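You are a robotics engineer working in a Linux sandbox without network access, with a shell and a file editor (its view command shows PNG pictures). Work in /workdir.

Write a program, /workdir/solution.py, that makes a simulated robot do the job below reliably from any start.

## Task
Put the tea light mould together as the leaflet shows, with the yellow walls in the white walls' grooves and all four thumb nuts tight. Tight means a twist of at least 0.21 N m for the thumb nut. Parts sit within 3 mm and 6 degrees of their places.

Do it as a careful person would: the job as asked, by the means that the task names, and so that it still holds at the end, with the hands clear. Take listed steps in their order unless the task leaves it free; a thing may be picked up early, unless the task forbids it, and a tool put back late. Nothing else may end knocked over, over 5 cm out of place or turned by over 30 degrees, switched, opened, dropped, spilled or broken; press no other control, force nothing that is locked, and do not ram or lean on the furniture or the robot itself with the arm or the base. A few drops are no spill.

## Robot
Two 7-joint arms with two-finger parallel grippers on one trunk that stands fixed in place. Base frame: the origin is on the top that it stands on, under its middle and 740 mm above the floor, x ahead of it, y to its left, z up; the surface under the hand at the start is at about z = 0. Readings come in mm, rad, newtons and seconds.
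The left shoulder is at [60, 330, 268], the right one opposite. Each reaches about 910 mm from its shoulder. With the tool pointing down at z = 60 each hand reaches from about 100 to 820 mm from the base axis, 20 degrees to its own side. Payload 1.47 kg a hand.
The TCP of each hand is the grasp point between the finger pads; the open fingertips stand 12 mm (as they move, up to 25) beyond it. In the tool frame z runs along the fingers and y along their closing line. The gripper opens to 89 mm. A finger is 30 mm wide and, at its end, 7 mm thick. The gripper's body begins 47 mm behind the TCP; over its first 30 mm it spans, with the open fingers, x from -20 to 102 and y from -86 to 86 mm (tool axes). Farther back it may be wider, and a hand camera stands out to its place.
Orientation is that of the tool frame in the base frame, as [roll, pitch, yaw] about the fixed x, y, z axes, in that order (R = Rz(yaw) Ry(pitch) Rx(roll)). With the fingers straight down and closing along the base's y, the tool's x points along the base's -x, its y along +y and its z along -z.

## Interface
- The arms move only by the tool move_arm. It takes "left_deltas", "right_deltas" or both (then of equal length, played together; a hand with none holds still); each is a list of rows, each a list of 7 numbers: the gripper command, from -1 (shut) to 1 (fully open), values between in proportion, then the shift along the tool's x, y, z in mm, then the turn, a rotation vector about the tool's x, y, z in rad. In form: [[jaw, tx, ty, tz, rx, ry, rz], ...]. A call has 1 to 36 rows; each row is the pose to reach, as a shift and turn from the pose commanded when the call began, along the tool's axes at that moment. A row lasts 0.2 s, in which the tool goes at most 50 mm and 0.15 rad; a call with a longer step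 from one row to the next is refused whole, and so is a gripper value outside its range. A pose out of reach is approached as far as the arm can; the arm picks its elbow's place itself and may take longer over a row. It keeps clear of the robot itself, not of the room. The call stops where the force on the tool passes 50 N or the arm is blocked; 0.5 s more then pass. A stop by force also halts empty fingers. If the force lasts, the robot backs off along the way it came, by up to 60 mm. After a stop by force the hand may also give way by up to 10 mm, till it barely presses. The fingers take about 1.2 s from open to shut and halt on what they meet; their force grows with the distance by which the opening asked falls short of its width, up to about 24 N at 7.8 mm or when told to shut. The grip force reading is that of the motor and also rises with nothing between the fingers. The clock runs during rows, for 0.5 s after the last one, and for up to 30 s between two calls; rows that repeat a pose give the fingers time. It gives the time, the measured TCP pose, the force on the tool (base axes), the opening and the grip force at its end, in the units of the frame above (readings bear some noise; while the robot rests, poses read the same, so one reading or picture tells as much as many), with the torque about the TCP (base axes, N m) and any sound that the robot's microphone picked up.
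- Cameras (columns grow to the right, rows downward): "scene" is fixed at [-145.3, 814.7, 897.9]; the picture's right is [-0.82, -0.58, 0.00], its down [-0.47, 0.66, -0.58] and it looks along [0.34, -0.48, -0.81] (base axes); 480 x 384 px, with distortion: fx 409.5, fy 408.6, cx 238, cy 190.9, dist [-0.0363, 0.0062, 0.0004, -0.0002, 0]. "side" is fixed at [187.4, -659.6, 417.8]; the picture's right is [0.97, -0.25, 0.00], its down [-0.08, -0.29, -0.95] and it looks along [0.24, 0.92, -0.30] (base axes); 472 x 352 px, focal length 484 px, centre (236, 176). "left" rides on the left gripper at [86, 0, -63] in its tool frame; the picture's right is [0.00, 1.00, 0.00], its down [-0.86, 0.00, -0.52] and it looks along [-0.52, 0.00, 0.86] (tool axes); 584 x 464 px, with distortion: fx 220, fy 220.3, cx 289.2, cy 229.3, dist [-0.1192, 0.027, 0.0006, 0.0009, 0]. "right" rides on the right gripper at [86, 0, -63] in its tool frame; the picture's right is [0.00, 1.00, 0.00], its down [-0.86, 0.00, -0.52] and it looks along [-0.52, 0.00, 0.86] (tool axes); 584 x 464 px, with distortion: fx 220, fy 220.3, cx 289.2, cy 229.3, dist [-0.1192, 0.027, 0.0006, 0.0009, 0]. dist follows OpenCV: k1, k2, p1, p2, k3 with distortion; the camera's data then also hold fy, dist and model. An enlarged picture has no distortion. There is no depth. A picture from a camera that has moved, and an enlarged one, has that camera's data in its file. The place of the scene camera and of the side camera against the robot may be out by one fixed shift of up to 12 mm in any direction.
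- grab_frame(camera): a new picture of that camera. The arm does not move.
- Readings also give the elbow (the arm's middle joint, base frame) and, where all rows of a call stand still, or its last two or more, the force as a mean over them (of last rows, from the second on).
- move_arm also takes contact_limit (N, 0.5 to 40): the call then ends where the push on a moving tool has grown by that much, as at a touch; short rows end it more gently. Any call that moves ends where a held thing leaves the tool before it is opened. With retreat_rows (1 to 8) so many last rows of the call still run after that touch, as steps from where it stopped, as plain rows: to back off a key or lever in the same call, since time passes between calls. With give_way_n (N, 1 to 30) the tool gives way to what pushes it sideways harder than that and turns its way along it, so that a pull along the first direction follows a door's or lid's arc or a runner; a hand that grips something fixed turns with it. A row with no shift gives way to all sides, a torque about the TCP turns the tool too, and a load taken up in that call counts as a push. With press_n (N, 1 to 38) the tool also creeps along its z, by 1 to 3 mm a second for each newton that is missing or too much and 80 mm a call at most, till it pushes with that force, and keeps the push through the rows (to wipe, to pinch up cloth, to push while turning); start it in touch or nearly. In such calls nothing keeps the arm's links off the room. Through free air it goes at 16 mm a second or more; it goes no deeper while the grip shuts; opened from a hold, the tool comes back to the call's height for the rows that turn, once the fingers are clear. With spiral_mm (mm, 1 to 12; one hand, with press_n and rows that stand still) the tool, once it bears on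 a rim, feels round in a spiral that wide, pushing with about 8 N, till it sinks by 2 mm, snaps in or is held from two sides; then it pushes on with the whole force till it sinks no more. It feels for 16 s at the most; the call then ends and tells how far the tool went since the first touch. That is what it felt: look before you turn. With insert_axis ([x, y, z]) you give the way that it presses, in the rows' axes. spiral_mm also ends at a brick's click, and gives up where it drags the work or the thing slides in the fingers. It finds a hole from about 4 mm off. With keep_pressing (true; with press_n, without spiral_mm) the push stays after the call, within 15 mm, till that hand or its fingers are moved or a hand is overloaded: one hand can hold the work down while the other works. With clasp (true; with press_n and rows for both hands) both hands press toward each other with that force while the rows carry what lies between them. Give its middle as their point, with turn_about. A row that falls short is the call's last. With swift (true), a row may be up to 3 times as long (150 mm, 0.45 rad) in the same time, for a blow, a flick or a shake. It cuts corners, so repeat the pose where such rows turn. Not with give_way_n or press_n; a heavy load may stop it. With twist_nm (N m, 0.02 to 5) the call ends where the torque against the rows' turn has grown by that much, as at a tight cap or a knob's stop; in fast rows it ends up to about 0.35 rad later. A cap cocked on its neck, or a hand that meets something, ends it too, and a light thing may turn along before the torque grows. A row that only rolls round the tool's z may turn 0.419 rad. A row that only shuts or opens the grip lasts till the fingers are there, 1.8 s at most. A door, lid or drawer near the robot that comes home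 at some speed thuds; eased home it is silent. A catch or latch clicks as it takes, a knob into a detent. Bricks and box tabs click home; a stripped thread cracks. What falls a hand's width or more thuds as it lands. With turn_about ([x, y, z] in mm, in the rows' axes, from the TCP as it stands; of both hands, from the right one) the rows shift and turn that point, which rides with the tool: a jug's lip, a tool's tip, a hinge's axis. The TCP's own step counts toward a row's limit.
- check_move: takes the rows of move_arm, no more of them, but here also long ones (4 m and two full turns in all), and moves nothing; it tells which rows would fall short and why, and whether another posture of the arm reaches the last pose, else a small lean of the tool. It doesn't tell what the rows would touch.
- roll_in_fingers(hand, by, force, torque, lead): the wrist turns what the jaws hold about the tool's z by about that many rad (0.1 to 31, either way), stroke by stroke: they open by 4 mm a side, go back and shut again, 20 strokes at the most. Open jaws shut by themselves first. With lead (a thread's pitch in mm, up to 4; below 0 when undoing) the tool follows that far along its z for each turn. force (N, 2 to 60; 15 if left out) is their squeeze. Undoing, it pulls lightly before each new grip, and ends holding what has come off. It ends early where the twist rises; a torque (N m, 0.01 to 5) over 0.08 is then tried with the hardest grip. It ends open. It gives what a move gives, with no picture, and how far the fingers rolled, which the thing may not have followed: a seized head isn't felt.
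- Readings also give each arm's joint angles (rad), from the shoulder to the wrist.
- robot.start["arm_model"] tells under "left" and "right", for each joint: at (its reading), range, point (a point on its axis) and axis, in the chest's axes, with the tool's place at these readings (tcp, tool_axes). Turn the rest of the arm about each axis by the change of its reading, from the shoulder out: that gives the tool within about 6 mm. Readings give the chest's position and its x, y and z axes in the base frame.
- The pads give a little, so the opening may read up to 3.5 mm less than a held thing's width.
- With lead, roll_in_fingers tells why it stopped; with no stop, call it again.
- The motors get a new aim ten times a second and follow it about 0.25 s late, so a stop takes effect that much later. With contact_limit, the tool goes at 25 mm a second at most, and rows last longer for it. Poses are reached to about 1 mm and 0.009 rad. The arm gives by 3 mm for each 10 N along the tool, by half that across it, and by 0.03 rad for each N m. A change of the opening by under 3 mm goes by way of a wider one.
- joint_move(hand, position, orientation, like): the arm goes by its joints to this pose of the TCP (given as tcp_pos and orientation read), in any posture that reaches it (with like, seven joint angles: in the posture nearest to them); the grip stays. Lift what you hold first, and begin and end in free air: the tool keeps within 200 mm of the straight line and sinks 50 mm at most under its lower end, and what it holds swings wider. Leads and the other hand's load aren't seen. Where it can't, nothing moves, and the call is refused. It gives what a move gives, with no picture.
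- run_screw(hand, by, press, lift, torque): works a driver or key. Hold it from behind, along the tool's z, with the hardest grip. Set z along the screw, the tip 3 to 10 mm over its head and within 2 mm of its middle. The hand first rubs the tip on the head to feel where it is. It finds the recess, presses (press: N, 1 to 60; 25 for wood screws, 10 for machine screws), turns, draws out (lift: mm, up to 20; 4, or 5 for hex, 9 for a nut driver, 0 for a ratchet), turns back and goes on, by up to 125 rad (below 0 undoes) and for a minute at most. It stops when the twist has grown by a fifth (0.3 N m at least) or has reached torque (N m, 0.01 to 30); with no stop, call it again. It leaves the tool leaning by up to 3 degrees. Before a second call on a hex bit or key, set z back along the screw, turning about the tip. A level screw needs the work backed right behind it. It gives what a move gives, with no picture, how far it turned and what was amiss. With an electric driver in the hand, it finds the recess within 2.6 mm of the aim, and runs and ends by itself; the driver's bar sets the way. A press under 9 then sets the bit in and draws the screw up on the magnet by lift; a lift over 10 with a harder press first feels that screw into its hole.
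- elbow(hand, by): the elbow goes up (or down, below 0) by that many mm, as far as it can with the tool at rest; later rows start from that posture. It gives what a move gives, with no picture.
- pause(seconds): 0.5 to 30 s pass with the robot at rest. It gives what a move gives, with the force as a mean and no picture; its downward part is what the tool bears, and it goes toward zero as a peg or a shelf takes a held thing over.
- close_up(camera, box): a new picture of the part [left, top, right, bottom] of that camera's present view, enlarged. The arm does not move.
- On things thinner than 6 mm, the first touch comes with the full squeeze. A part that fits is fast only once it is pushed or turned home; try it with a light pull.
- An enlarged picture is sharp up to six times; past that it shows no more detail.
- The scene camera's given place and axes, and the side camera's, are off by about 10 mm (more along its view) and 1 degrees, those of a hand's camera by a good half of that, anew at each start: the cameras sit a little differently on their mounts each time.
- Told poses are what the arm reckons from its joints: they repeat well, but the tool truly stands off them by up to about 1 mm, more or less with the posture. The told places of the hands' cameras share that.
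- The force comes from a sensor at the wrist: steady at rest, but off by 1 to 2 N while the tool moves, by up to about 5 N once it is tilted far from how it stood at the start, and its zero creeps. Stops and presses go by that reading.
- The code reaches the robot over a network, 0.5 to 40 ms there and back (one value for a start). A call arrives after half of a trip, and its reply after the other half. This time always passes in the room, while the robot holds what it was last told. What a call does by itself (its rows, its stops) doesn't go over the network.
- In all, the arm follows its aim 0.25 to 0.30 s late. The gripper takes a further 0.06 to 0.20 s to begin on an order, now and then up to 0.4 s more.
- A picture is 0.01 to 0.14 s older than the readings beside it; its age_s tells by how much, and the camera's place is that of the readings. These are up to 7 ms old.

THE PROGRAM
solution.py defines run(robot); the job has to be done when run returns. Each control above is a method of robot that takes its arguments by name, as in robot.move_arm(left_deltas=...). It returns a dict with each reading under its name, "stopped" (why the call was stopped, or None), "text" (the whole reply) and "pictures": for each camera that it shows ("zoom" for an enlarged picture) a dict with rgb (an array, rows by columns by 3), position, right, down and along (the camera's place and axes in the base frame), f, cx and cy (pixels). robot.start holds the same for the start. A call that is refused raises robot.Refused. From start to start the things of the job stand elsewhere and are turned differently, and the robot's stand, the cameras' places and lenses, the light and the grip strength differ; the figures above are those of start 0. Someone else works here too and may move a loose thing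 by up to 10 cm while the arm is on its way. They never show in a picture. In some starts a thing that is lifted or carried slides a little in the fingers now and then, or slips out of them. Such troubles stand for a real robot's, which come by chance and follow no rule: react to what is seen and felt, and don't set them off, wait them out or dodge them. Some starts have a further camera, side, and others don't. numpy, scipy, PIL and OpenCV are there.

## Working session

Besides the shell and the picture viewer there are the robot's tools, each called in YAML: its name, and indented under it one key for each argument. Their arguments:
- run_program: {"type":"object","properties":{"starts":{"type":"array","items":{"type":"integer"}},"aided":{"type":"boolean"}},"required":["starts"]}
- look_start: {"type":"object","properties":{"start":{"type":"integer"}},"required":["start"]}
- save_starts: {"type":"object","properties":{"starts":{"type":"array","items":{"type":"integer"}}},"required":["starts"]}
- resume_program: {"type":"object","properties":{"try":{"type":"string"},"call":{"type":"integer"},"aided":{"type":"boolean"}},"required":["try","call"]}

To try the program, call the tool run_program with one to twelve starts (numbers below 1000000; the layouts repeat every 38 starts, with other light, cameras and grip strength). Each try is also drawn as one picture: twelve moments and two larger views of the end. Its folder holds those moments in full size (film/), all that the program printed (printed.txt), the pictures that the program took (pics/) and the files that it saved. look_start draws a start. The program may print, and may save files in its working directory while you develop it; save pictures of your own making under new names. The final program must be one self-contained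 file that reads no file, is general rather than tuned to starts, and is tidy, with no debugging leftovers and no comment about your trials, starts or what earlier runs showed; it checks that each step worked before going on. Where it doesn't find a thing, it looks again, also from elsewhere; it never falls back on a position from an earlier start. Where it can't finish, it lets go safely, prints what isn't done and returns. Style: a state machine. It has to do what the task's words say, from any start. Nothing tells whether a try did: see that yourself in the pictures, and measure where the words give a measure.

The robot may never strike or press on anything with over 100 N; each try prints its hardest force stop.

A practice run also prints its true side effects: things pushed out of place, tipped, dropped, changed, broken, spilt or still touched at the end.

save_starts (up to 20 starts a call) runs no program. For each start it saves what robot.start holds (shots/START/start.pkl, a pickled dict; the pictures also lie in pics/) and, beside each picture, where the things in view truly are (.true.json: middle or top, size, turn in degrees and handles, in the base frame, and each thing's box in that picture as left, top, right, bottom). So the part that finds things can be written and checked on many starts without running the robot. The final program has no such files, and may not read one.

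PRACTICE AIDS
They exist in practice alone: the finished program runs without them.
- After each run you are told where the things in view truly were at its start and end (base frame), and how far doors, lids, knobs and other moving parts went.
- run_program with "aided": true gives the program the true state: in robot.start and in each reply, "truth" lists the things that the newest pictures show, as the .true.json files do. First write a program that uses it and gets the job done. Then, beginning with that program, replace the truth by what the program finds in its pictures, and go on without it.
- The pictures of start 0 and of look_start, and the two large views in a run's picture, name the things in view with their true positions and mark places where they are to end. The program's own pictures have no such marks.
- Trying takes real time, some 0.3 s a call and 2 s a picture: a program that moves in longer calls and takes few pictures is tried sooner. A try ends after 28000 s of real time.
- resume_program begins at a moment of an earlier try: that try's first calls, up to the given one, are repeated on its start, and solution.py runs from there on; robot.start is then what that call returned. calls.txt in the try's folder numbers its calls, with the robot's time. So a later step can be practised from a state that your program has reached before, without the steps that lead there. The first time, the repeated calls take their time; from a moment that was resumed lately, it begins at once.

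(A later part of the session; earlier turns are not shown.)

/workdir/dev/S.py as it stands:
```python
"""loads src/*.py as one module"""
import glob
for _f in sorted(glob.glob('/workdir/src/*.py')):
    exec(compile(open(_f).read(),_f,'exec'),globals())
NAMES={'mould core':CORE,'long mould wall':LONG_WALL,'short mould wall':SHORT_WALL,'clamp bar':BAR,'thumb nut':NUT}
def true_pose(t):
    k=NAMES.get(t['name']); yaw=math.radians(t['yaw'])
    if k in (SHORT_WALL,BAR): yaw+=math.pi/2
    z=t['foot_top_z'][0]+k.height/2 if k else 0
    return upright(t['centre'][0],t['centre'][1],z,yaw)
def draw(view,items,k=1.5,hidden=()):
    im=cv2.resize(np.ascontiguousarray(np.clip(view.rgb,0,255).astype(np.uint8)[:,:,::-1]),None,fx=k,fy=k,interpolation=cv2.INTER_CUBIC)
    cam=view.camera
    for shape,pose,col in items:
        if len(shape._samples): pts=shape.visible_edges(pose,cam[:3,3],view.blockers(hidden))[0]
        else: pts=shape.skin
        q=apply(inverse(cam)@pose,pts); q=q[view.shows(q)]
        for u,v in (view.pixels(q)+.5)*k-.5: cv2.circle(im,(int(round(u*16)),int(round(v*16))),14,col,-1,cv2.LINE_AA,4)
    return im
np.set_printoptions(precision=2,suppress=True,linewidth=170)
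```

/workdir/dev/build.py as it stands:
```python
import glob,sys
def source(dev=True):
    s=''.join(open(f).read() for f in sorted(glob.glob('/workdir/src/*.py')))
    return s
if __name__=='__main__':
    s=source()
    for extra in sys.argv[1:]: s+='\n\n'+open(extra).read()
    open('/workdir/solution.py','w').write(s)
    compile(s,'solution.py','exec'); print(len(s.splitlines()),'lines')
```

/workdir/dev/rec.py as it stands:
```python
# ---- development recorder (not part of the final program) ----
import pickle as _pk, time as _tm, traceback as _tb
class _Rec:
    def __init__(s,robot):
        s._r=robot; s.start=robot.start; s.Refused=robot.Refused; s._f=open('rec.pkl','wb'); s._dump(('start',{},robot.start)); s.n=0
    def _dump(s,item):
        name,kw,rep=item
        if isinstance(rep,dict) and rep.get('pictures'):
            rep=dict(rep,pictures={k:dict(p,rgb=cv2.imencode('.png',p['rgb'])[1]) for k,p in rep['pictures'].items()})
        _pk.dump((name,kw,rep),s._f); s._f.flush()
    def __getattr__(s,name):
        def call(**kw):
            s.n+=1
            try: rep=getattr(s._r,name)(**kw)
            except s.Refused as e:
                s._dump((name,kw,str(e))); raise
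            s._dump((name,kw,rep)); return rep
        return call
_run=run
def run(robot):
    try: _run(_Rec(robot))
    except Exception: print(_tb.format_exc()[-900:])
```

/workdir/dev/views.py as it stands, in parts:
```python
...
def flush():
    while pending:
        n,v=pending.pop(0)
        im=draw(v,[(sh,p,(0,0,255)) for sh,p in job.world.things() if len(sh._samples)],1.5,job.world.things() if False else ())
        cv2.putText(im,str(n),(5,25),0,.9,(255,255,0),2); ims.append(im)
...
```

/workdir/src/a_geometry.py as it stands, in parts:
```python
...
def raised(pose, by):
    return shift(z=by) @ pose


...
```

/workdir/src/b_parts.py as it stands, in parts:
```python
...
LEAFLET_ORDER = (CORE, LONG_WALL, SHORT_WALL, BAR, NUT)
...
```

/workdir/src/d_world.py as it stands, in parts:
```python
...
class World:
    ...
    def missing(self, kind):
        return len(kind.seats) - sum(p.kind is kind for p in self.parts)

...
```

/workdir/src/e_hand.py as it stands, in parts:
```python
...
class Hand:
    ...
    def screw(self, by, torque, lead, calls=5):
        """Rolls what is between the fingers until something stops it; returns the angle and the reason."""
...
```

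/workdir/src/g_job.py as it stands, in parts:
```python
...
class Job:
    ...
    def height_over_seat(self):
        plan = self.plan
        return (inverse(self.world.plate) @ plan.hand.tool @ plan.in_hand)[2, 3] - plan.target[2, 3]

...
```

```bash
cd /workdir; time FITS=1 python3 dev/views.py 12:21 0 40 3 600 2>&1 | tail -80
```

```text
20 LEAFLET 20 sup 0.93 score 0.84 n 128 [ 1.42  4.42 -0.79] [ 1.94  0.23 -2.5 ] 
20 LEAFLET 20 sup 0.89 score 0.72 n 125 [ 2.2  23.61  0.04] [-0.29 -0.3  -3.49] 
20 LEAFLET 20 sup 0.90 score 0.83 n 128 [  1.36 -22.42  -0.63] [ 1.88  0.12 -2.66] 
20 LEAFLET 20 sup 0.57 score 0.53 n 147 [  1.24 -11.95   0.04] [-0.05  0.02 -3.8 ] 
20 LEAFLET 20 sup 0.66 score 0.61 n 128 [ 2.06  3.33 -0.09] [-0.14  0.07 -3.62] 
20 LEAFLET 20 sup 0.63 score 0.50 n 148 [ 1.48 32.41  0.13] [-0.3  -0.15 -4.03] 
20 LEAFLET 20 sup 0.56 score 0.50 n 146 [1.92 4.66 0.08] [ 0.14 -0.13 -3.34] 
20 LEAFLET 20 sup 0.63 score 0.50 n 148 [1.46 5.5  0.19] [-0.27 -0.21 -4.19] 
20 LEAFLET 20 sup 0.61 score 0.50 n 147 [ 1.86 -5.04 -0.07] [-0.31 -0.11 -3.64] 
20 LEAFLET 20 sup 0.41 score 0.33 n 196 [ 0.88  9.12 -0.06] [-0.55 -0.37 -7.01] 
20 LEAFLET 20 sup 0.31 score 0.28 n 197 [-2.42 -7.81 -0.18] [ 0.22 -0.02  9.16] 
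20 LEAFLET 20 sup 0.52 score 0.43 n 148 [  1.59 -12.1    0.09] [ 0.14 -0.1  -3.55] 
20 LEAFLET 20 sup 0.89 score 0.59 n 36 [ 3.03 -1.57  0.03] [  0.34  -0.02 -22.51] 
20 LEAFLET 20 sup 1.00 score 0.77 n 32 [-2.94  2.08 -0.04] [  0.43   0.12 -40.54] 
20 CLOCK 20 sup 0.59 score 0.38 n 98 [-0.75  2.51 -0.57] [ 0.48 -0.87  0.03] 
20 CLOCK 20 sup 0.36 score 0.21 n 50 [-4.5  -2.33  0.11] [-0.34 -0.13  0.03] 
20 CLOCK 20 sup 0.47 score 0.25 n 34 [  4.65 -25.9    0.17] [ 0.09  0.24 -0.01] 
20 ? 10 sup 0.99 score 0.97 n 172 [  0.26  -3.7  -15.94] [ -0.07   0.07 -12.38] 
20 PLATE 2.5 sup 0.90 score 0.71 n 428 [-0.17 -0.05 -0.32] [-0.13  0.04  0.29] 
36 ? 24 sup 1.00 score 0.97 n 1165 [ -1.43  -3.75 -17.08] [ 5.53  0.48 -5.09] [ 3.38 -9.91 -0.01 -0.    0.    0.01]
36 ? 6 sup 1.00 score 0.97 n 1165 [0.02 0.02 0.01] [ 0.06 -0.08 -0.07] [ 0.02  0.   -0.   -0.    0.    0.  ]
36 PLATE 2 sup 0.93 score 0.73 n 2871 [ 0.04  0.47 -0.15] [ 1.39 -0.43 -0.09] [ 0.06 -0.    0.    0.   -0.    0.  ]
36 LEAFLET 20 sup 0.95 score 0.87 n 131 [-0.66 -2.84  0.92] [-0.99 -0.96 -0.25] 
36 LEAFLET 20 sup 0.95 score 0.87 n 131 [  2.3  -29.72   1.02] [-1.   -1.   -0.38] 
36 LEAFLET 20 sup 0.98 score 0.82 n 128 [ 2.31 30.82  0.89] [ 2.58 -0.88  3.25] 
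36 LEAFLET 20 sup 0.55 score 0.52 n 150 [ 2.69  4.11 -0.02] [0.07 0.06 0.82] 
36 LEAFLET 20 sup 0.67 score 0.62 n 131 [ 2.64 13.98  0.15] [ 0.12 -0.14  1.21] 
36 LEAFLET 20 sup 0.61 score 0.51 n 150 [-0.25 24.87 -0.12] [-0.07 -0.05 19.91] 
36 LEAFLET 20 sup 0.59 score 0.50 n 150 [ -0.14 -23.37  -0.11] [ -0.1   -0.17 -18.66] 
36 LEAFLET 20 sup 0.60 score 0.50 n 150 [-0.27 -1.96 -0.07] [-0.05 -0.1  19.62] 
36 LEAFLET 20 sup 0.60 score 0.50 n 150 [-0.16  3.49 -0.06] [ -0.11  -0.2  -18.48] 
36 LEAFLET 20 sup 0.59 score 0.50 n 150 [-0.19 30.22  0.01] [ -0.09  -0.27 -18.27] 
36 LEAFLET 20 sup 0.50 score 0.44 n 149 [-0.33 -4.04  0.07] [-0.24 -0.05 19.68] 
36 LEAFLET 20 sup 1.00 score 0.75 n 33 [-2.21  1.89 -0.03] [  0.44   0.05 -36.41] 
36 LEAFLET 20 sup 0.89 score 0.59 n 37 [ 0.63  8.15 -0.03] [  0.17   0.03 -18.52] 
36 LEAFLET 20 sup 0.82 score 0.56 n 40 [ 0.59 10.55 -0.03] [  0.12   0.06 -18.48] 
36 CLOCK 20 sup 0.97 score 0.69 n 100 [-0.98 -1.01 -0.17] [-0.37 -0.34 -0.04] 
36 CLOCK 20 sup 0.47 score 0.27 n 47 [  0.87 -12.55  -0.05] [0.44 0.01 0.03] 
36 CLOCK 20 sup 0.50 score 0.28 n 50 [-0.19 -2.99 -0.22] [0.71 0.09 0.08] 
36 CORE 6 sup 0.89 score 0.58 n 73 [0.74 1.6  0.06] [ 0.05 -0.03  2.26] 
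36 CORE 6 sup 0.97 score 0.61 n 61 [-1.03  0.04 -0.01] [ 0.02 -0.03  1.76] 
36 LONG_WALL 6 sup 0.99 score 0.83 n 350 [ 0.56 -0.4   0.13] [-0.07  0.13 13.37] 
36 LONG_WALL 6 sup 0.95 score 0.78 n 362 [-0.95  0.68  0.38] [ 0.2   0.06 11.68] 
36 LONG_WALL 6 sup 1.00 score 0.84 n 362 [ 0.07 -0.01  0.38] [0.2  0.09 0.26] 
36 LONG_WALL 6 sup 0.46 score 0.24 n 188 [ 8.48  4.83 -0.  ] [-0.01  0.23  3.33] 
36 LONG_WALL 6 sup 0.41 score 0.24 n 174 [-0.03  0.56 -0.  ] [0.01 0.2  4.13] 
36 LONG_WALL 6 sup 0.61 score 0.42 n 216 [ 3.7  -1.45 -0.09] [-0.16  0.06 -2.3 ] 
36 LONG_WALL 6 sup 0.56 score 0.40 n 234 [ 0.05  0.02 -0.1 ] [-0.15  0.04 -0.42] 
36 LONG_WALL 6 sup 0.58 score 0.32 n 224 [-5.79  1.85 -0.08] [-0.03  0.01 -9.36] 
36 LONG_WALL 6 sup 0.46 score 0.29 n 365 [ 6.93 -1.24  0.03] [-0.01  0.4   5.  ] 
36 LONG_WALL 6 sup 0.37 score 0.28 n 337 [ 0.24  0.21 -0.  ] [-0.05  0.16 -1.87] 
36 SHORT_WALL 6 sup 1.00 score 0.82 n 146 [-0.49  0.56  0.02] [ 0.18  0.2  18.3 ] 
36 SHORT_WALL 6 sup 1.00 score 0.86 n 176 [-0.37 -0.11 -0.12] [ 0.44  0.39 38.68] 
36 SHORT_WALL 6 sup 1.00 score 0.74 n 111 [-8.34  2.44 -0.01] [  0.22  -0.06 167.24] 
36 SHORT_WALL 6 sup 1.00 score 0.85 n 176 [-6.35  5.9  -0.1 ] [  0.49   0.28 221.2 ] 
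36 SHORT_WALL 6 sup 0.39 score 0.19 n 142 [-2.92  4.28 -0.  ] [ -0.01   0.04 -26.98] 
36 BAR 6 sup 1.00 score 0.70 n 264 [-0.27 -1.08 -0.09] [ -0.02  -0.06 -35.31] 
36 BAR 6 sup 1.00 score 0.77 n 264 [-0.26 -0.51  0.08] [  0.    -0.03 -36.12] 
36 BAR 6 sup 0.96 score 0.53 n 106 [ 2.53 -3.33  0.01] [ 0.   -0.02 -0.52] 
36 BAR 6 sup 0.92 score 0.69 n 114 [1.87 1.79 0.07] [ 0.1  -0.02 34.06] 
36 BAR 6 sup 0.99 score 0.50 n 92 [2.78 1.25 0.01] [ 0.02 -0.02  2.89] 
36 BAR 6 sup 0.60 score 0.39 n 80 [ 1.28 -5.83  0.05] [ 0.04  0.08 46.79] 
36 BAR 6 sup 0.64 score 0.47 n 264 [-0.31  1.25  0.1 ] [ -0.01   0.12 -34.67] 
36 BAR 6 sup 0.61 score 0.49 n 264 [-0.13  1.83  0.16] [  0.03   0.16 -33.79] 
36 BAR 6 sup 0.81 score 0.41 n 47 [ 2.22 -7.53  0.06] [ 0.04  0.   -5.98] 
36 BAR 6 sup 0.47 score 0.29 n 247 [ 2.76  1.5  -0.03] [ 0.02 -0.05 -5.89] 
36 BAR 6 sup 0.92 score 0.48 n 37 [-0.16 -7.67  0.05] [0.02 0.   1.56] 
36 BAR 6 sup 0.39 score 0.27 n 264 [-0.92  2.6   0.07] [ -0.04   0.09 -31.72] 
36 NUT 6 sup 0.98 score 0.76 n 120 [0.61 1.46 0.1 ] [ 0.02 -0.02  0.66] 
36 NUT 6 sup 0.94 score 0.68 n 120 [ 1.54 -3.1   0.15] [ 0.03 -0.   -0.69] 
36 NUT 6 sup 1.00 score 0.65 n 120 [-2.84  0.47  0.05] [ 0.01 -0.01 -0.59] 
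36 NUT 6 sup 1.00 score 0.67 n 120 [-1.16 -1.01  0.01] [ 0.03 -0.02 -0.34] 
36 NUT 6 sup 0.43 score 0.31 n 60 [ 0.98 -3.26  0.04] [ 0.   -0.   -0.28] 
36 NUT 6 sup 1.00 score 0.52 n 18 [-7.36  0.13  0.07] [ 0.   -0.01  0.07] 
36 NUT 6 sup 0.37 score 0.19 n 115 [-0.82  0.91  0.01] [0.   0.   0.01] 
36 NUT 6 sup 0.49 score 0.27 n 51 [ 0.75 -3.07  0.02] [ 0.01 -0.01  0.05] 
end call 40: move_arm
real	0m15.115s
user	0m17.586s
sys	0m0.393s
```

```bash
cd /workdir; cat > dev/trace.py <<'EOF'
# ---- development trace ----
import time as _t2
_tf=open('trace.txt','w')
def _log(*a):
    print(*a,file=_tf); _tf.flush()
_rd=Hand.read
def _read(s,reply):
    _rd(s,reply); Hand.t=reply.get('t',0)
Hand.read=_read
def _pp(p):
    return f"{p.kind.name}{'' if p.seat is None else '#%d'%p.seat}{'T' if p.tight else ''}({p.pose[0,3]:.0f},{p.pose[1,3]:.0f},{p.pose[2,3]:.0f}{'' if p.upright else ' up '+str(p.pose[2,:3].round(2))})"
def _wrap(name,f):
    def g(s):
        c=_t2.process_time(); n=getattr(s.robot,'n',0); t=Hand.t; res='EXC'
        try:
            nxt=f(s); res=nxt and nxt.__name__; return nxt
        except Exception as e:
            res='EXC '+repr(e)
            if not isinstance(e,Setback):
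                import traceback; _log(traceback.format_exc())
            raise
        finally:
            p=s.plan; ex=''
            if p is not None and name in('choose','reconsider'): ex=f"{p.hand.name} {_pp(p.part)} -> {p.place.seat} {p.place.tool[:3,3].round()} cost {p.cost:.1f} lean {math.atan2(p.pick.tool[2,0],-p.pick.tool[2,2]):.2f} open {p.pick.opening:.0f}"
            if name in('survey','search'): ex=' '.join(map(_pp,s.world.parts))+f" missing {[s.world.missing(k) for k in LEAFLET_ORDER]} scenery {len(s.world.scenery)} rest {len(s.world.rest)}"
            if name=='insert' and p is not None: ex=f"h {s.height_over_seat():.1f}"
            _log(f"n{n} t{t:.0f} cpu{_t2.process_time()-c:.1f} {name} -> {res} {ex}")
    g.__name__=name; return g
for _n in 'survey search choose inspect approach reach grasp carry set_down align insert tighten unscrew release verify recover reconsider finish'.split():
    setattr(Job,_n,_wrap(_n,getattr(Job,_n)))
EOF
cat > dev/loose.py <<'EOF'
# ---- development: nuts are only set on ----
def tighten(s):
    s.plan.part.tight=True; s.plan.hand.screw(6,0.3,1.0,1); s.plan.part.on_plate=raised(s.plan.part.on_plate,-0.5)
    return s.release
Job.tighten=tighten
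EOF
python3 dev/build.py dev/rec.py dev/loose.py dev/trace.py
```

```text
2159 lines
```

run_program:
  starts: [1,15,5,22,31,8]

```text
start 1: the program ran to its end; ended at 632 s after 680 calls; force stops 0; side effects: mould side on the floor; picture: runs/014_start1/film.png
truly, at the start (base frame, mm): mould plate middle [299.0, 26.0, 39.0], turned -98.0 degrees; mould core middle [137.0, 100.0, 10.0], turned 60.0 degrees; long mould wall middle [237.0, 249.0, 20.0], turned 176.0 degrees; short mould wall middle [391.0, 208.0, 20.0], turned 162.0 degrees; clamp bar middle [195.0, -154.0, 16.0], turned -98.0 degrees; mould core middle [428.0, 121.0, 10.0], turned -145.0 degrees; long mould wall middle [291.0, 331.0, 20.0], turned 4.0 degrees; short mould wall middle [358.0, 425.0, 20.0], turned 143.0 degrees; clamp bar middle [185.0, -227.0, 16.0], turned -98.0 degrees; thumb nut middle [466.0, -250.0, 8.0], turned 52.0 degrees; thumb nut middle [317.0, -192.0, 8.0], turned 134.0 degrees; thumb nut middle [386.0, -228.0, 8.0], turned 20.0 degrees; thumb nut middle [83.0, -50.0, 8.0], turned 167.0 degrees; mould leaflet middle [580.0, 65.0, 133.0], turned -90.0 degrees; clamp bar rest middle [190.0, -190.0, 6.0], turned -98.0 degrees; resin clock face middle [286.0, -450.0, 46.0], turned -65.0 degrees
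truly, at the end (base frame, mm): mould plate middle [299.0, 26.0, 39.0], turned -98.0 degrees; mould core middle [295.0, -8.0, 30.0], turned 67.0 degrees; long mould wall middle [250.0, 531.0, -730.0], turned 11.0 degrees; short mould wall middle [391.0, 208.0, 20.0], turned 162.0 degrees; clamp bar middle [195.0, -154.0, 16.0], turned -98.0 degrees; mould core middle [304.0, 59.0, 30.0], turned -168.0 degrees; long mould wall middle [262.0, 30.0, 40.0], turned -98.0 degrees; short mould wall middle [358.0, 425.0, 20.0], turned 143.0 degrees; clamp bar middle [185.0, -227.0, 16.0], turned -98.0 degrees; thumb nut middle [466.0, -250.0, 8.0], turned 52.0 degrees; thumb nut middle [317.0, -192.0, 8.0], turned 134.0 degrees; thumb nut middle [386.0, -228.0, 8.0], turned 20.0 degrees; thumb nut middle [83.0, -50.0, 8.0], turned 167.0 degrees; resin clock face middle [286.0, -450.0, 46.0], turned -65.0 degrees
Setback in align: the plate is not where it was
Setback in align: the plate is not where it was
Setback in align: the plate is not where it was
Setback in verify: the long wall is not seen where it was left
Setback in choose: no long wall within sight and reach
Setback in choose: no long wall within sight and reach
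Setback in choose: no long wall within sight and reach
Setback in choose: no long wall within sight and reach
Setback in choose: no long wall within sight and reach
Setback in choose: no long wall within sight and reach
Setback in choose: no long wall within sight and reach
Setback in choose: no long wall within sight and reach
Setback in choose: no long wall within sight and reach
Setback in choose: no long wall within sight and reach
Setback in choose: no long wall within sight and reach
Setback in choose: no long wall within sight and reach
Setback in choose: no long wall within sight and reach
Setback in choose: no long wall within sight and reach
Setback in choose: no long wall within sight and reach
Setback in choose: no long wall within sight and reach
Setback in choose: no long wall within sight and reach
Setback in choose: no long wall within sight and reach
Setback in choose: no long wall within sight and reach
Setback in choose: no long wall within sight and reach
Setback in choose: no long wall within sight and reach
Setback in choose: no long wall within sight and reach
Setback in choose: no long wall within sight and reach
Setback in choose: no long wall within sight and reach
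Setback in choose: no long wall within sight and reach
Setback in choose: no long wall within sight and reach
Not done: 1 x long wall not in place; 2 x short wall not in place; 2 x clamp bar not in place; 4 x thumb nut not in place

start 15: the program ran to its end; ended at 1931 s after 991 calls; force stops 0; side effects: none; picture: runs/014_start15/film.png
truly, at the start (base frame, mm): mould plate middle [323.0, 39.0, 39.0], turned -93.0 degrees; mould core middle [125.0, 136.0, 10.0], turned 93.0 degrees; long mould wall middle [351.0, 239.0, 20.0], turned 180.0 degrees; short mould wall middle [529.0, 391.0, 20.0], turned 174.0 degrees; clamp bar middle [314.0, -208.0, 16.0], turned -60.0 degrees; mould core middle [117.0, -9.0, 10.0], turned -92.0 degrees; long mould wall middle [352.0, 360.0, 20.0], turned -128.0 degrees; short mould wall middle [451.0, 164.0, 20.0], turned 20.0 degrees; clamp bar middle [351.0, -272.0, 16.0], turned -60.0 degrees; thumb nut middle [369.0, -354.0, 8.0], turned -66.0 degrees; thumb nut middle [129.0, -138.0, 8.0], turned 173.0 degrees; thumb nut middle [446.0, -110.0, 8.0], turned -2.0 degrees; thumb nut middle [209.0, -244.0, 8.0], turned -14.0 degrees; clamp bar rest middle [332.0, -240.0, 6.0], turned -60.0 degrees; mould leaflet middle [605.0, 105.0, 133.0], turned -84.0 degrees; resin clock face middle [336.0, -450.0, 46.0], turned -65.0 degrees
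truly, at the end (base frame, mm): mould plate middle [323.0, 40.0, 39.0], turned -93.0 degrees; mould core middle [325.0, 74.0, 30.0], turned 119.0 degrees; long mould wall middle [361.0, 37.0, 40.0], turned 87.0 degrees; short mould wall middle [318.0, -37.0, 40.0], turned -93.0 degrees; clamp bar middle [319.0, -51.0, 64.0], turned -94.0 degrees; mould core middle [321.0, 7.0, 30.0], turned -125.0 degrees; long mould wall middle [284.0, 42.0, 40.0], turned -93.0 degrees; short mould wall middle [327.0, 116.0, 40.0], turned 87.0 degrees; clamp bar middle [329.0, 132.0, 64.0], turned -93.0 degrees; thumb nut middle [290.0, 134.0, 81.0], turned 5.0 degrees; thumb nut middle [280.0, -49.0, 80.0], turned -147.0 degrees; thumb nut middle [356.0, -54.0, 80.0], turned -6.0 degrees; thumb nut middle [366.0, 130.0, 81.0], turned 50.0 degrees; resin clock face middle [336.0, -461.0, 46.0], turned -67.0 degrees
Setback in grasp: the short wall is no longer between the fingers
Setback in insert: the short wall stopped 13.7 mm over its seat
Setback in align: the clamp bar has slid too far in the fingers
Setback in approach: the thumb nut is not where it was
Setback in verify: the thumb nut is not seen where it was left
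Setback in approach: the thumb nut is not where it was
Setback in approach: the thumb nut is not where it was
Setback in align: the plate is not where it was
Setback in choose: no thumb nut within sight and reach
Setback in choose: no thumb nut within sight and reach
Setback in choose: no thumb nut within sight and reach
Setback in choose: no thumb nut within sight and reach
Setback in choose: no thumb nut within sight and reach
Setback in choose: no thumb nut within sight and reach
Setback in choose: no thumb nut within sight and reach
Setback in choose: no thumb nut within sight and reach
Setback in choose: no thumb nut within sight and reach
Setback in choose: no thumb nut within sight and reach
Setback in choose: no thumb nut within sight and reach
Setback in choose: no thumb nut within sight and reach
Setback in choose: no thumb nut within sight and reach
Setback in choose: no thumb nut within sight and reach
Setback in choose: no thumb nut within sight and reach
Setback in choose: no thumb nut within sight and reach
Setback in choose: no thumb nut within sight and reach
Setback in choose: no thumb nut within sight and reach
Setback in choose: no thumb nut within sight and reach
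Setback in choose: no thumb nut within sight and reach
Setback in choose: no thumb nut within sight and reach
Setback in choose: no thumb nut within sight and reach
Not done: 1 x thumb nut not in place

start 5: the program ran to its end; ended at 1365 s after 987 calls; force stops 0; side effects: none; picture: runs/014_start5/film.png
truly, at the start (base frame, mm): mould plate middle [330.0, 274.0, 39.0], turned -75.0 degrees; mould core middle [125.0, 11.0, 10.0], turned -117.0 degrees; long mould wall middle [351.0, 474.0, 20.0], turned -19.0 degrees; short mould wall middle [545.0, 599.0, 20.0], turned 38.0 degrees; clamp bar middle [271.0, 38.0, 16.0], turned -52.0 degrees; mould core middle [435.0, -99.0, 10.0], turned 127.0 degrees; long mould wall middle [474.0, 282.0, 20.0], turned -81.0 degrees; short mould wall middle [103.0, 474.0, 20.0], turned -118.0 degrees; clamp bar middle [316.0, -20.0, 16.0], turned -52.0 degrees; thumb nut middle [413.0, 84.0, 8.0], turned -178.0 degrees; thumb nut middle [489.0, -1.0, 8.0], turned 134.0 degrees; thumb nut middle [484.0, 108.0, 8.0], turned 80.0 degrees; thumb nut middle [118.0, 211.0, 8.0], turned -174.0 degrees; clamp bar rest middle [294.0, 9.0, 6.0], turned -52.0 degrees; resin clock face middle [336.0, -250.0, 46.0], turned -65.0 degrees; mould leaflet middle [629.0, 280.0, 133.0], turned -90.0 degrees
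truly, at the end (base frame, mm): mould plate middle [328.0, 273.0, 39.0], turned -76.0 degrees; mould core middle [320.0, 306.0, 30.0], turned -44.0 degrees; long mould wall middle [292.0, 263.0, 40.0], turned -76.0 degrees; short mould wall middle [309.0, 346.0, 40.0], turned -76.0 degrees; clamp bar middle [351.0, 184.0, 64.0], turned -77.0 degrees; mould core middle [337.0, 240.0, 30.0], turned -174.0 degrees; long mould wall middle [366.0, 282.0, 40.0], turned 104.0 degrees; short mould wall middle [347.0, 198.0, 40.0], turned 104.0 degrees; clamp bar middle [307.0, 362.0, 64.0], turned -76.0 degrees; thumb nut middle [387.0, 193.0, 80.0], turned -158.0 degrees; thumb nut middle [314.0, 175.0, 80.0], turned 143.0 degrees; thumb nut middle [343.0, 371.0, 81.0], turned 126.0 degrees; thumb nut middle [270.0, 353.0, 81.0], turned -2.0 degrees; stud holder middle [346.0, -683.0, 6.0], turned -90.0 degrees; clock movement middle [270.0, -805.0, 27.0], turned -90.0 degrees
Setback in choose: no thumb nut within sight and reach
Setback in grasp: the fingers closed to 0 mm on the thumb nut
Setback in choose: no thumb nut within sight and reach
Setback in choose: no thumb nut within sight and reach
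The mould is put together and all four nuts are tight.

start 22: the program ran to its end; ended at 1083 s after 922 calls; force stops 0; side effects: clock leaflet was pushed out of place; picture: runs/014_start22/film.png
truly, at the start (base frame, mm): mould plate middle [247.0, 6.0, 39.0], turned -85.0 degrees; mould core middle [64.0, -117.0, 10.0], turned -86.0 degrees; long mould wall middle [294.0, 254.0, 20.0], turned -171.0 degrees; short mould wall middle [338.0, 185.0, 20.0], turned 85.0 degrees; clamp bar middle [301.0, -247.0, 16.0], turned -81.0 degrees; mould core middle [399.0, 61.0, 10.0], turned 22.0 degrees; long mould wall middle [486.0, 336.0, 20.0], turned 15.0 degrees; short mould wall middle [441.0, 183.0, 20.0], turned 24.0 degrees; clamp bar middle [313.0, -320.0, 16.0], turned -81.0 degrees; thumb nut middle [155.0, -213.0, 8.0], turned -132.0 degrees; thumb nut middle [326.0, -171.0, 8.0], turned -175.0 degrees; thumb nut middle [146.0, -380.0, 8.0], turned 60.0 degrees; thumb nut middle [535.0, -275.0, 8.0], turned 6.0 degrees; mould leaflet middle [576.0, 5.0, 133.0], turned -91.0 degrees; clamp bar rest middle [307.0, -284.0, 6.0], turned -81.0 degrees; resin clock face middle [286.0, -500.0, 46.0], turned -65.0 degrees
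truly, at the end (base frame, mm): mould plate middle [246.0, 6.0, 39.0], turned -86.0 degrees; mould core middle [249.0, -27.0, 30.0], turned -45.0 degrees; long mould wall middle [285.0, 9.0, 40.0], turned 95.0 degrees; short mould wall middle [240.0, 82.0, 40.0], turned 94.0 degrees; clamp bar middle [254.0, -84.0, 64.0], turned -86.0 degrees; mould core middle [243.0, 40.0, 30.0], turned 41.0 degrees; long mould wall middle [208.0, 3.0, 40.0], turned -86.0 degrees; short mould wall middle [252.0, -70.0, 40.0], turned 94.0 degrees; clamp bar middle [240.0, 99.0, 64.0], turned -86.0 degrees; thumb nut middle [155.0, -213.0, 8.0], turned -132.0 degrees; thumb nut middle [291.0, -82.0, 81.0], turned -152.0 degrees; thumb nut middle [146.0, -380.0, 8.0], turned 60.0 degrees; thumb nut middle [277.0, 101.0, 81.0], turned 136.0 degrees; resin clock face middle [286.0, -500.0, 46.0], turned -65.0 degrees
Setback in approach: the thumb nut is not where it was
Setback in align: the plate is not where it was
Setback in choose: no thumb nut within sight and reach
Setback in survey: the plate was not found
Setback in survey: the plate was not found
Setback in survey: the plate was not found
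Setback in survey: the plate was not found
Setback in survey: the plate was not found
Setback in survey: the plate was not found
Setback in survey: the plate was not found
Setback in survey: the plate was not found
Setback in survey: the plate was not found
Setback in survey: the plate was not found
Setback in survey: the plate was not found
Setback in survey: the plate was not found
Setback in survey: the plate was not found
Setback in survey: the plate was not found
Setback in survey: the plate was not found
Setback in survey: the plate was not found
Setback in survey: the plate was not found
Setback in survey: the plate was not found
Setback in survey: the plate was not found
Setback in survey: the plate was not found
Setback in survey: the plate was not found
Setback in survey: the plate was not found
Setback in survey: the plate was not found
Setback in survey: the plate was not found
Setback in survey: the plate was not found
Setback in survey: the plate was not found
Setback in survey: the plate was not found
Not done: 2 x thumb nut not in place

start 31: the program ran to its end; ended at 205 s after 256 calls; force stops 0; side effects: none; picture: runs/014_start31/film.png
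truly, at the start (base frame, mm): mould plate middle [273.0, 31.0, 39.0], turned -89.0 degrees; mould core middle [130.0, 49.0, 10.0], turned 179.0 degrees; long mould wall middle [286.0, 208.0, 20.0], turned 179.0 degrees; short mould wall middle [81.0, 211.0, 20.0], turned -54.0 degrees; clamp bar middle [321.0, -274.0, 16.0], turned -93.0 degrees; mould core middle [134.0, -76.0, 10.0], turned 23.0 degrees; long mould wall middle [423.0, 303.0, 20.0], turned 5.0 degrees; short mould wall middle [424.0, 154.0, 20.0], turned -69.0 degrees; clamp bar middle [318.0, -348.0, 16.0], turned -93.0 degrees; thumb nut middle [389.0, 64.0, 8.0], turned -68.0 degrees; thumb nut middle [389.0, -145.0, 8.0], turned 176.0 degrees; thumb nut middle [115.0, -221.0, 8.0], turned -60.0 degrees; thumb nut middle [425.0, -49.0, 8.0], turned 56.0 degrees; mould leaflet middle [580.0, 15.0, 133.0], turned -90.0 degrees; clamp bar rest middle [320.0, -311.0, 6.0], turned -93.0 degrees
truly, at the end (base frame, mm): mould plate middle [273.0, 31.0, 39.0], turned -89.0 degrees; mould core middle [130.0, 49.0, 10.0], turned 179.0 degrees; long mould wall middle [286.0, 208.0, 20.0], turned 179.0 degrees; short mould wall middle [81.0, 211.0, 20.0], turned -54.0 degrees; clamp bar middle [321.0, -274.0, 16.0], turned -93.0 degrees; mould core middle [302.0, -181.0, 20.0], turned 75.0 degrees; long mould wall middle [423.0, 303.0, 20.0], turned 5.0 degrees; short mould wall middle [424.0, 154.0, 20.0], turned -69.0 degrees; clamp bar middle [318.0, -348.0, 16.0], turned -93.0 degrees; thumb nut middle [389.0, 64.0, 8.0], turned -68.0 degrees; thumb nut middle [389.0, -145.0, 8.0], turned 176.0 degrees; thumb nut middle [115.0, -221.0, 8.0], turned -60.0 degrees; thumb nut middle [425.0,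 -49.0, 8.0], turned 56.0 degrees; clamp bar rest middle [320.0, -311.0, 6.0], turned -93.0 degrees; resin clock face middle [286.0, -500.0, 46.0], turned -65.0 degrees; clock face block middle [286.0, -500.0, 20.0], turned -90.0 degrees
Setback in carry: the arm was stopped in row 3 (left hand): the held thing left the tool; the commanded pose is now the measured one
Setback in choose: no clear way
Setback in survey: the plate was not found
Setback in survey: the plate was not found
Setback in survey: the plate was not found
Setback in survey: the plate was not found
Setback in survey: the plate was not found
Setback in survey: the plate was not found
Setback in survey: the plate was not found
Setback in survey: the plate was not found
Setback in survey: the plate was not found
Setback in survey: the plate was not found
Setback in survey: the plate was not found
Setback in survey: the plate was not found
Setback in survey: the plate was not found
Setback in survey: the plate was not found
Setback in survey: the plate was not found
Setback in survey: the plate was not found
Setback in survey: the plate was not found
Setback in survey: the plate was not found
Setback in survey: the plate was not found
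Setback in survey: the plate was not found
Setback in survey: the plate was not found
Setback in survey: the plate was not found
Setback in survey: the plate was not found
Setback in survey: the plate was not found
Setback in survey: the plate was not found
Setback in survey: the plate was not found
Setback in survey: the plate was not found
Setback in survey: the plate was not found
The left hand stays where it is: no clear way
Not done: 2 x mould core not in place; 2 x long wall not in place; 2 x short wall not in place; 2 x clamp bar not in place; 4 x thumb nut not in place

start 8: the program ran to its end; ended at 3639 s after 1678 calls; force stops 0; side effects: none; picture: runs/014_start8/film.png
truly, at the start (base frame, mm): mould plate middle [331.0, 165.0, 39.0], turned -90.0 degrees; mould core middle [174.0, 263.0, 10.0], turned -70.0 degrees; long mould wall middle [278.0, 337.0, 20.0], turned -178.0 degrees; short mould wall middle [481.0, 225.0, 20.0], turned -179.0 degrees; clamp bar middle [316.0, -33.0, 16.0], turned -113.0 degrees; mould core middle [158.0, 110.0, 10.0], turned 84.0 degrees; long mould wall middle [246.0, 475.0, 20.0], turned 3.0 degrees; short mould wall middle [258.0, 413.0, 20.0], turned -138.0 degrees; clamp bar middle [287.0, -101.0, 16.0], turned -113.0 degrees; thumb nut middle [439.0, 100.0, 8.0], turned -18.0 degrees; thumb nut middle [123.0, -16.0, 8.0], turned 129.0 degrees; thumb nut middle [398.0, -199.0, 8.0], turned -59.0 degrees; thumb nut middle [431.0, -51.0, 8.0], turned -71.0 degrees; mould leaflet middle [615.0, 201.0, 133.0], turned -87.0 degrees; clamp bar rest middle [302.0, -67.0, 6.0], turned -113.0 degrees
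truly, at the end (base frame, mm): mould plate middle [331.0, 165.0, 39.0], turned -90.0 degrees; mould core middle [331.0, 131.0, 30.0], turned -41.0 degrees; long mould wall middle [370.0, 164.0, 40.0], turned 90.0 degrees; short mould wall middle [331.0, 241.0, 40.0], turned -90.0 degrees; clamp bar middle [332.0, 257.0, 64.0], turned -90.0 degrees; mould core middle [331.0, 199.0, 30.0], turned 130.0 degrees; long mould wall middle [293.0, 164.0, 40.0], turned -90.0 degrees; short mould wall middle [331.0, 88.0, 40.0], turned 90.0 degrees; clamp bar middle [332.0, 73.0, 64.0], turned -90.0 degrees; thumb nut middle [439.0, 100.0, 8.0], turned -18.0 degrees; thumb nut middle [123.0, -16.0, 8.0], turned 129.0 degrees; thumb nut middle [398.0, -199.0, 8.0], turned -59.0 degrees; thumb nut middle [431.0, -51.0, 8.0], turned -71.0 degrees; stud holder middle [346.0, -783.0, 6.0], turned -90.0 degrees
Setback in insert: the short wall stopped 38.2 mm over its seat
Setback in approach: the thumb nut is not where it was
Setback in grasp: the fingers closed to 0 mm on the thumb nut
Not done: 4 x thumb nut not in place
```

```bash
ls /workdir/runs
```

```text
003_start0
004_start0
005_start1
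005_start4
006_start15
007_start20
008_start20
009_start0
009_start20
009_start3
010_start20
010_start21
010_start3
011_start21
011_start28
012_start21
013_start21
014_start1
014_start15
014_start22
014_start31
014_start5
014_start8
```

```bash
cd /workdir; for s in 1 15 5 22 31 8; do echo $s $(stat -c %y runs/014_start$s/trace.txt | cut -c12-19) $(du -sh runs/014_start$s | cut -f1); done; df -h /workdir | tail -1; cut -c1-420 runs/014_start1/trace.txt | head -70
```

```text
1 14:12:58 105M
15 15:03:28 155M
5 14:35:02 129M
22 14:29:01 123M
31 14:03:53 21M
8 15:48:45 261M
/dev/vda        252G  2.7G   79G   4% /
n0 t0 cpu14.1 survey -> choose mould core(429,121,10) mould core(137,100,10) long wall(291,331,20) long wall(236,250,20) short wall(391,208,20) short wall(358,425,20) clamp bar(195,-154,16) clamp bar(185,-228,16) thumb nut(466,-250,8) thumb nut(317,-192,8) thumb nut(84,-50,8) missing [0, 0, 0, 0, 1] scenery 3 rest 1
n36 t44 cpu0.0 choose -> search 
n36 t44 cpu4.8 search -> choose mould core(429,121,10) mould core(137,100,10) long wall(291,331,20) long wall(236,250,20) short wall(391,208,20) short wall(358,425,20) clamp bar(195,-154,16) clamp bar(185,-228,16) thumb nut(466,-250,8) thumb nut(317,-192,8) thumb nut(84,-50,8) thumb nut(386,-228,8) missing [0, 0, 0, 0, 0] scenery 3 rest 1
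n53 t74 cpu1.0 choose -> approach left mould core(429,121,10) -> 0 [304.  60.  47.] cost 0.7 lean 0.00 open 56
n54 t74 cpu0.1 approach -> reach 
n58 t84 cpu0.0 reach -> grasp 
n60 t89 cpu0.1 grasp -> carry 
n63 t92 cpu0.0 carry -> align 
n65 t94 cpu0.2 align -> insert 
n72 t99 cpu0.0 insert -> release h 0.1
n73 t102 cpu0.0 release -> verify 
n75 t105 cpu0.1 verify -> choose 
n76 t105 cpu0.3 choose -> approach left mould core(137,100,10) -> 1 [295.  -8.  47.] cost 0.7 lean 0.00 open 56
n77 t105 cpu0.1 approach -> reach 
n81 t108 cpu0.0 reach -> grasp 
n83 t112 cpu0.1 grasp -> carry 
n86 t116 cpu0.0 carry -> align 
n88 t118 cpu0.2 align -> insert 
n95 t123 cpu0.0 insert -> release h 0.3
n96 t125 cpu0.0 release -> verify 
n98 t129 cpu0.1 verify -> choose 
n99 t129 cpu0.6 choose -> approach left long wall(291,331,20) -> 1 [261.  31.  66.] cost 3.7 lean 0.00 open 36
n100 t129 cpu0.2 approach -> reach 
n104 t133 cpu0.0 reach -> grasp 
n106 t137 cpu0.1 grasp -> carry 
n109 t141 cpu0.0 carry -> align 
n111 t144 cpu0.2 align -> insert 
n118 t149 cpu0.0 insert -> release h -0.1
n119 t154 cpu0.0 release -> verify 
n121 t158 cpu0.2 verify -> choose 
n122 t158 cpu0.2 choose -> approach left long wall(237,249,20) -> 0 [337.  21.  69.] cost 4.1 lean -0.25 open 36
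n123 t158 cpu0.1 approach -> reach 
n127 t163 cpu0.0 reach -> grasp 
n129 t167 cpu0.1 grasp -> carry 
n132 t170 cpu0.0 carry -> align 
n134 t174 cpu0.2 align -> EXC Setback('the plate is not where it was') 
n140 t178 cpu0.0 recover -> reconsider 
n141 t179 cpu0.2 reconsider -> carry left long wall(337,20,226) -> 0 [337.  22.  74.] cost 4.1 lean -0.25 open 36
n149 t185 cpu0.0 carry -> align 
n151 t186 cpu0.2 align -> EXC Setback('the plate is not where it was') 
n157 t190 cpu0.0 recover -> reconsider 
n158 t191 cpu0.2 reconsider -> carry left long wall(337,21,225) -> 0 [335.  22.  74.] cost 4.1 lean -0.25 open 36
n166 t197 cpu0.0 carry -> align 
n168 t198 cpu0.2 align -> EXC Setback('the plate is not where it was') 
n174 t202 cpu0.0 recover -> reconsider 
n175 t203 cpu0.3 reconsider -> carry left long wall(337,21,226) -> None [219. 520.  54.] cost 4.1 lean -0.25 open 36
n183 t212 cpu0.0 carry -> set_down 
n185 t213 cpu0.1 set_down -> release 
n189 t218 cpu0.0 release -> verify 
n191 t221 cpu0.1 verify -> EXC Setback('the long wall is not seen where it was left') 
n192 t221 cpu0.0 recover -> choose 
n194 t224 cpu0.0 choose -> search 
n194 t224 cpu4.8 search -> choose mould core#0(303,59,29) mould core#1(294,-9,29) long wall#1(261,30,40) short wall(391,207,20) short wall(358,425,20) clamp bar(195,-154,16) clamp bar(185,-228,16) thumb nut(466,-250,8) thumb nut(317,-192,8) thumb nut(83,-51,8) thumb nut(386,-228,8) missing [0, 1, 0, 0, 0] scenery 3 rest 1
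n211 t243 cpu0.0 choose -> search 
n211 t243 cpu5.7 search -> choose mould core#0(304,60,30) mould core#1(295,-8,30) long wall#1(262,31,40) short wall(391,207,20) short wall(358,425,20) clamp bar(195,-154,16) clamp bar(185,-228,16) thumb nut(466,-250,8) thumb nut(317,-192,8) thumb nut(83,-51,8) thumb nut(386,-228,8) long wall(491,46,37 up [-0.01 -0.66  0.75]) missing [0, 0, 0, 0, 0] scenery 3 rest 1
n228 t265 cpu0.1 choose -> EXC Setback('no long wall within sight and reach') 
n228 t265 cpu0.0 recover -> survey 
n230 t273 cpu0.6 survey -> choose mould core#0(304,59,29) mould core#1(295,-8,29) long wall#1(262,31,40) short wall(391,207,20) short wall(358,425,20) clamp bar(195,-154,16) clamp bar(185,-228,16) thumb nut(466,-250,8) thumb nut(317,-192,8) thumb nut(83,-51,8) thumb nut(386,-228,8) long wall(491,46,37 up [-0.01 -0.66  0.75]) missing [0, 0, 0, 0, 0] scenery 3 rest 1
n246 t289 cpu0.1 choose -> EXC Setback('no long wall within sight and reach') 
n246 t289 cpu0.0 recover -> survey 
n248 t291 cpu0.6 survey -> choose mould core#0(304,59,29) mould core#1(295,-8,29) long wall#1(262,31,40) short wall(391,207,20) short wall(358,425,20) clamp bar(195,-154,16) clamp bar(185,-228,16) thumb nut(466,-250,8) thumb nut(317,-192,8) thumb nut(83,-51,8) thumb nut(386,-228,8) long wall(491,46,37 up [-0.01 -0.66  0.75]) missing [0, 0, 0, 0, 0] scenery 3 rest 1
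n264 t303 cpu0.1 choose -> EXC Setback('no long wall within sight and reach') 
n264 t303 cpu0.0 recover -> survey 
n266 t305 cpu0.6 survey -> choose mould core#0(303,60,30) mould core#1(294,-8,29) long wall#1(261,31,40) short wall(391,207,20) short wall(358,425,20) clamp bar(195,-154,16) clamp bar(185,-228,16) thumb nut(466,-250,8) thumb nut(317,-192,8) thumb nut(83,-51,8) thumb nut(386,-228,8) long wall(491,46,37 up [-0.01 -0.66  0.75]) missing [0, 0, 0, 0, 0] scenery 3 rest 1
n282 t317 cpu0.1 choose -> EXC Setback('no long wall within sight and reach') 
n282 t317 cpu0.0 recover -> survey 
n284 t320 cpu0.6 survey -> choose mould core#0(304,59,30) mould core#1(295,-8,29) long wall#1(262,31,40) short wall(391,207,20) short wall(358,425,20) clamp bar(195,-154,16) clamp bar(185,-228,16) thumb nut(466,-250,8) thumb nut(317,-192,8) thumb nut(83,-51,8) thumb nut(386,-228,8) long wall(491,46,37 up [-0.01 -0.66  0.75]) missing [0, 0, 0, 0, 0] scenery 3 rest 1
n300 t331 cpu0.1 choose -> EXC Setback('no long wall within sight and reach') 
n300 t331 cpu0.0 recover -> survey 
n302 t334 cpu0.6 survey -> choose mould core#0(304,60,29) mould core#1(295,-8,29) long wall#1(261,31,40) short wall(391,207,20) short wall(358,425,20) clamp bar(195,-154,16) clamp bar(185,-228,16) thumb nut(466,-250,8) thumb nut(317,-192,8) thumb nut(83,-51,8) thumb nut(386,-228,8) long wall(491,46,37 up [-0.01 -0.66  0.75]) missing [0, 0, 0, 0, 0] scenery 3 rest 1
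```

View /workdir/runs/014_start1/film.png

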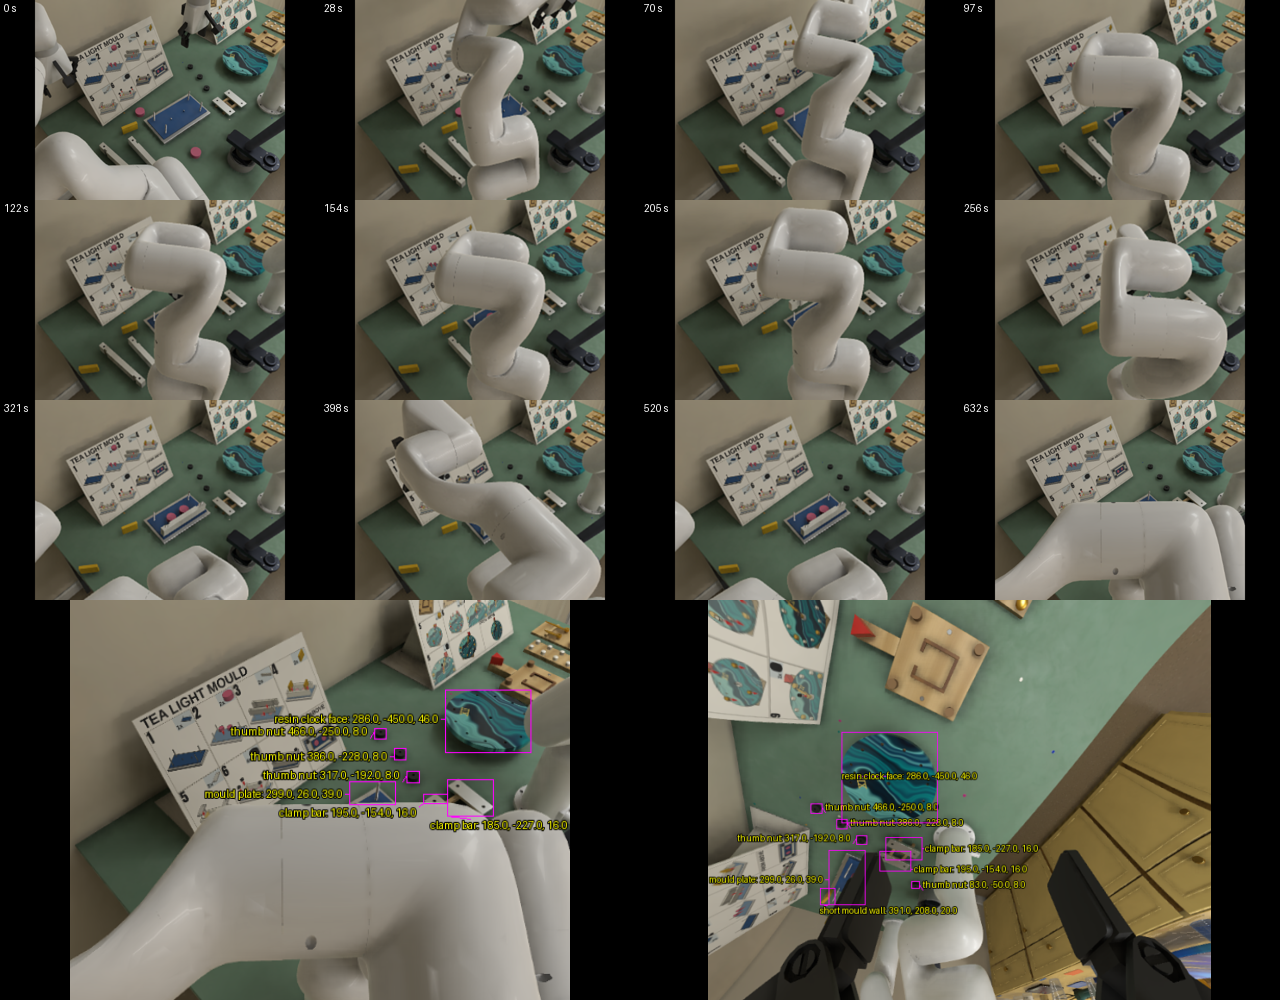

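```bash
cd /workdir; FITS=1 python3 dev/views.py 14:1 134 141 2 800 2>&1 | tail -20
```

```text
136 LONG_WALL 3 sup 0.70 score 0.49 n 61 [0.95 0.84 0.1 ] [ 1.25 -0.37  6.41] 
136 LONG_WALL 14 sup 0.98 score 0.85 n 61 [0.93 0.16 4.81] [  0.8  -23.56   0.68] 
136 LONG_WALL 3 sup 0.98 score 0.85 n 61 [0.07 0.   0.13] [-0.    1.85 -0.06] 
136 ? 6 sup 0.95 score 0.72 n 132 [ 0.2   0.42 -0.57] [0.34 0.2  1.12] 
136 PLATE 2.5 sup 0.98 score 0.82 n 145 [-0.15 -0.58  0.25] [ 0.21 -0.54 -0.52] 
140 LONG_WALL 3 sup 0.98 score 0.79 n 61 [0.08 0.05 0.13] [ 0.08 -0.45  0.46] 
140 PLATE 2.5 sup 0.90 score 0.57 n 39 [-0.45  0.02  0.01] [-0.56 -0.18 -1.74] 
Setback in align: the plate is not where it was
end done
```

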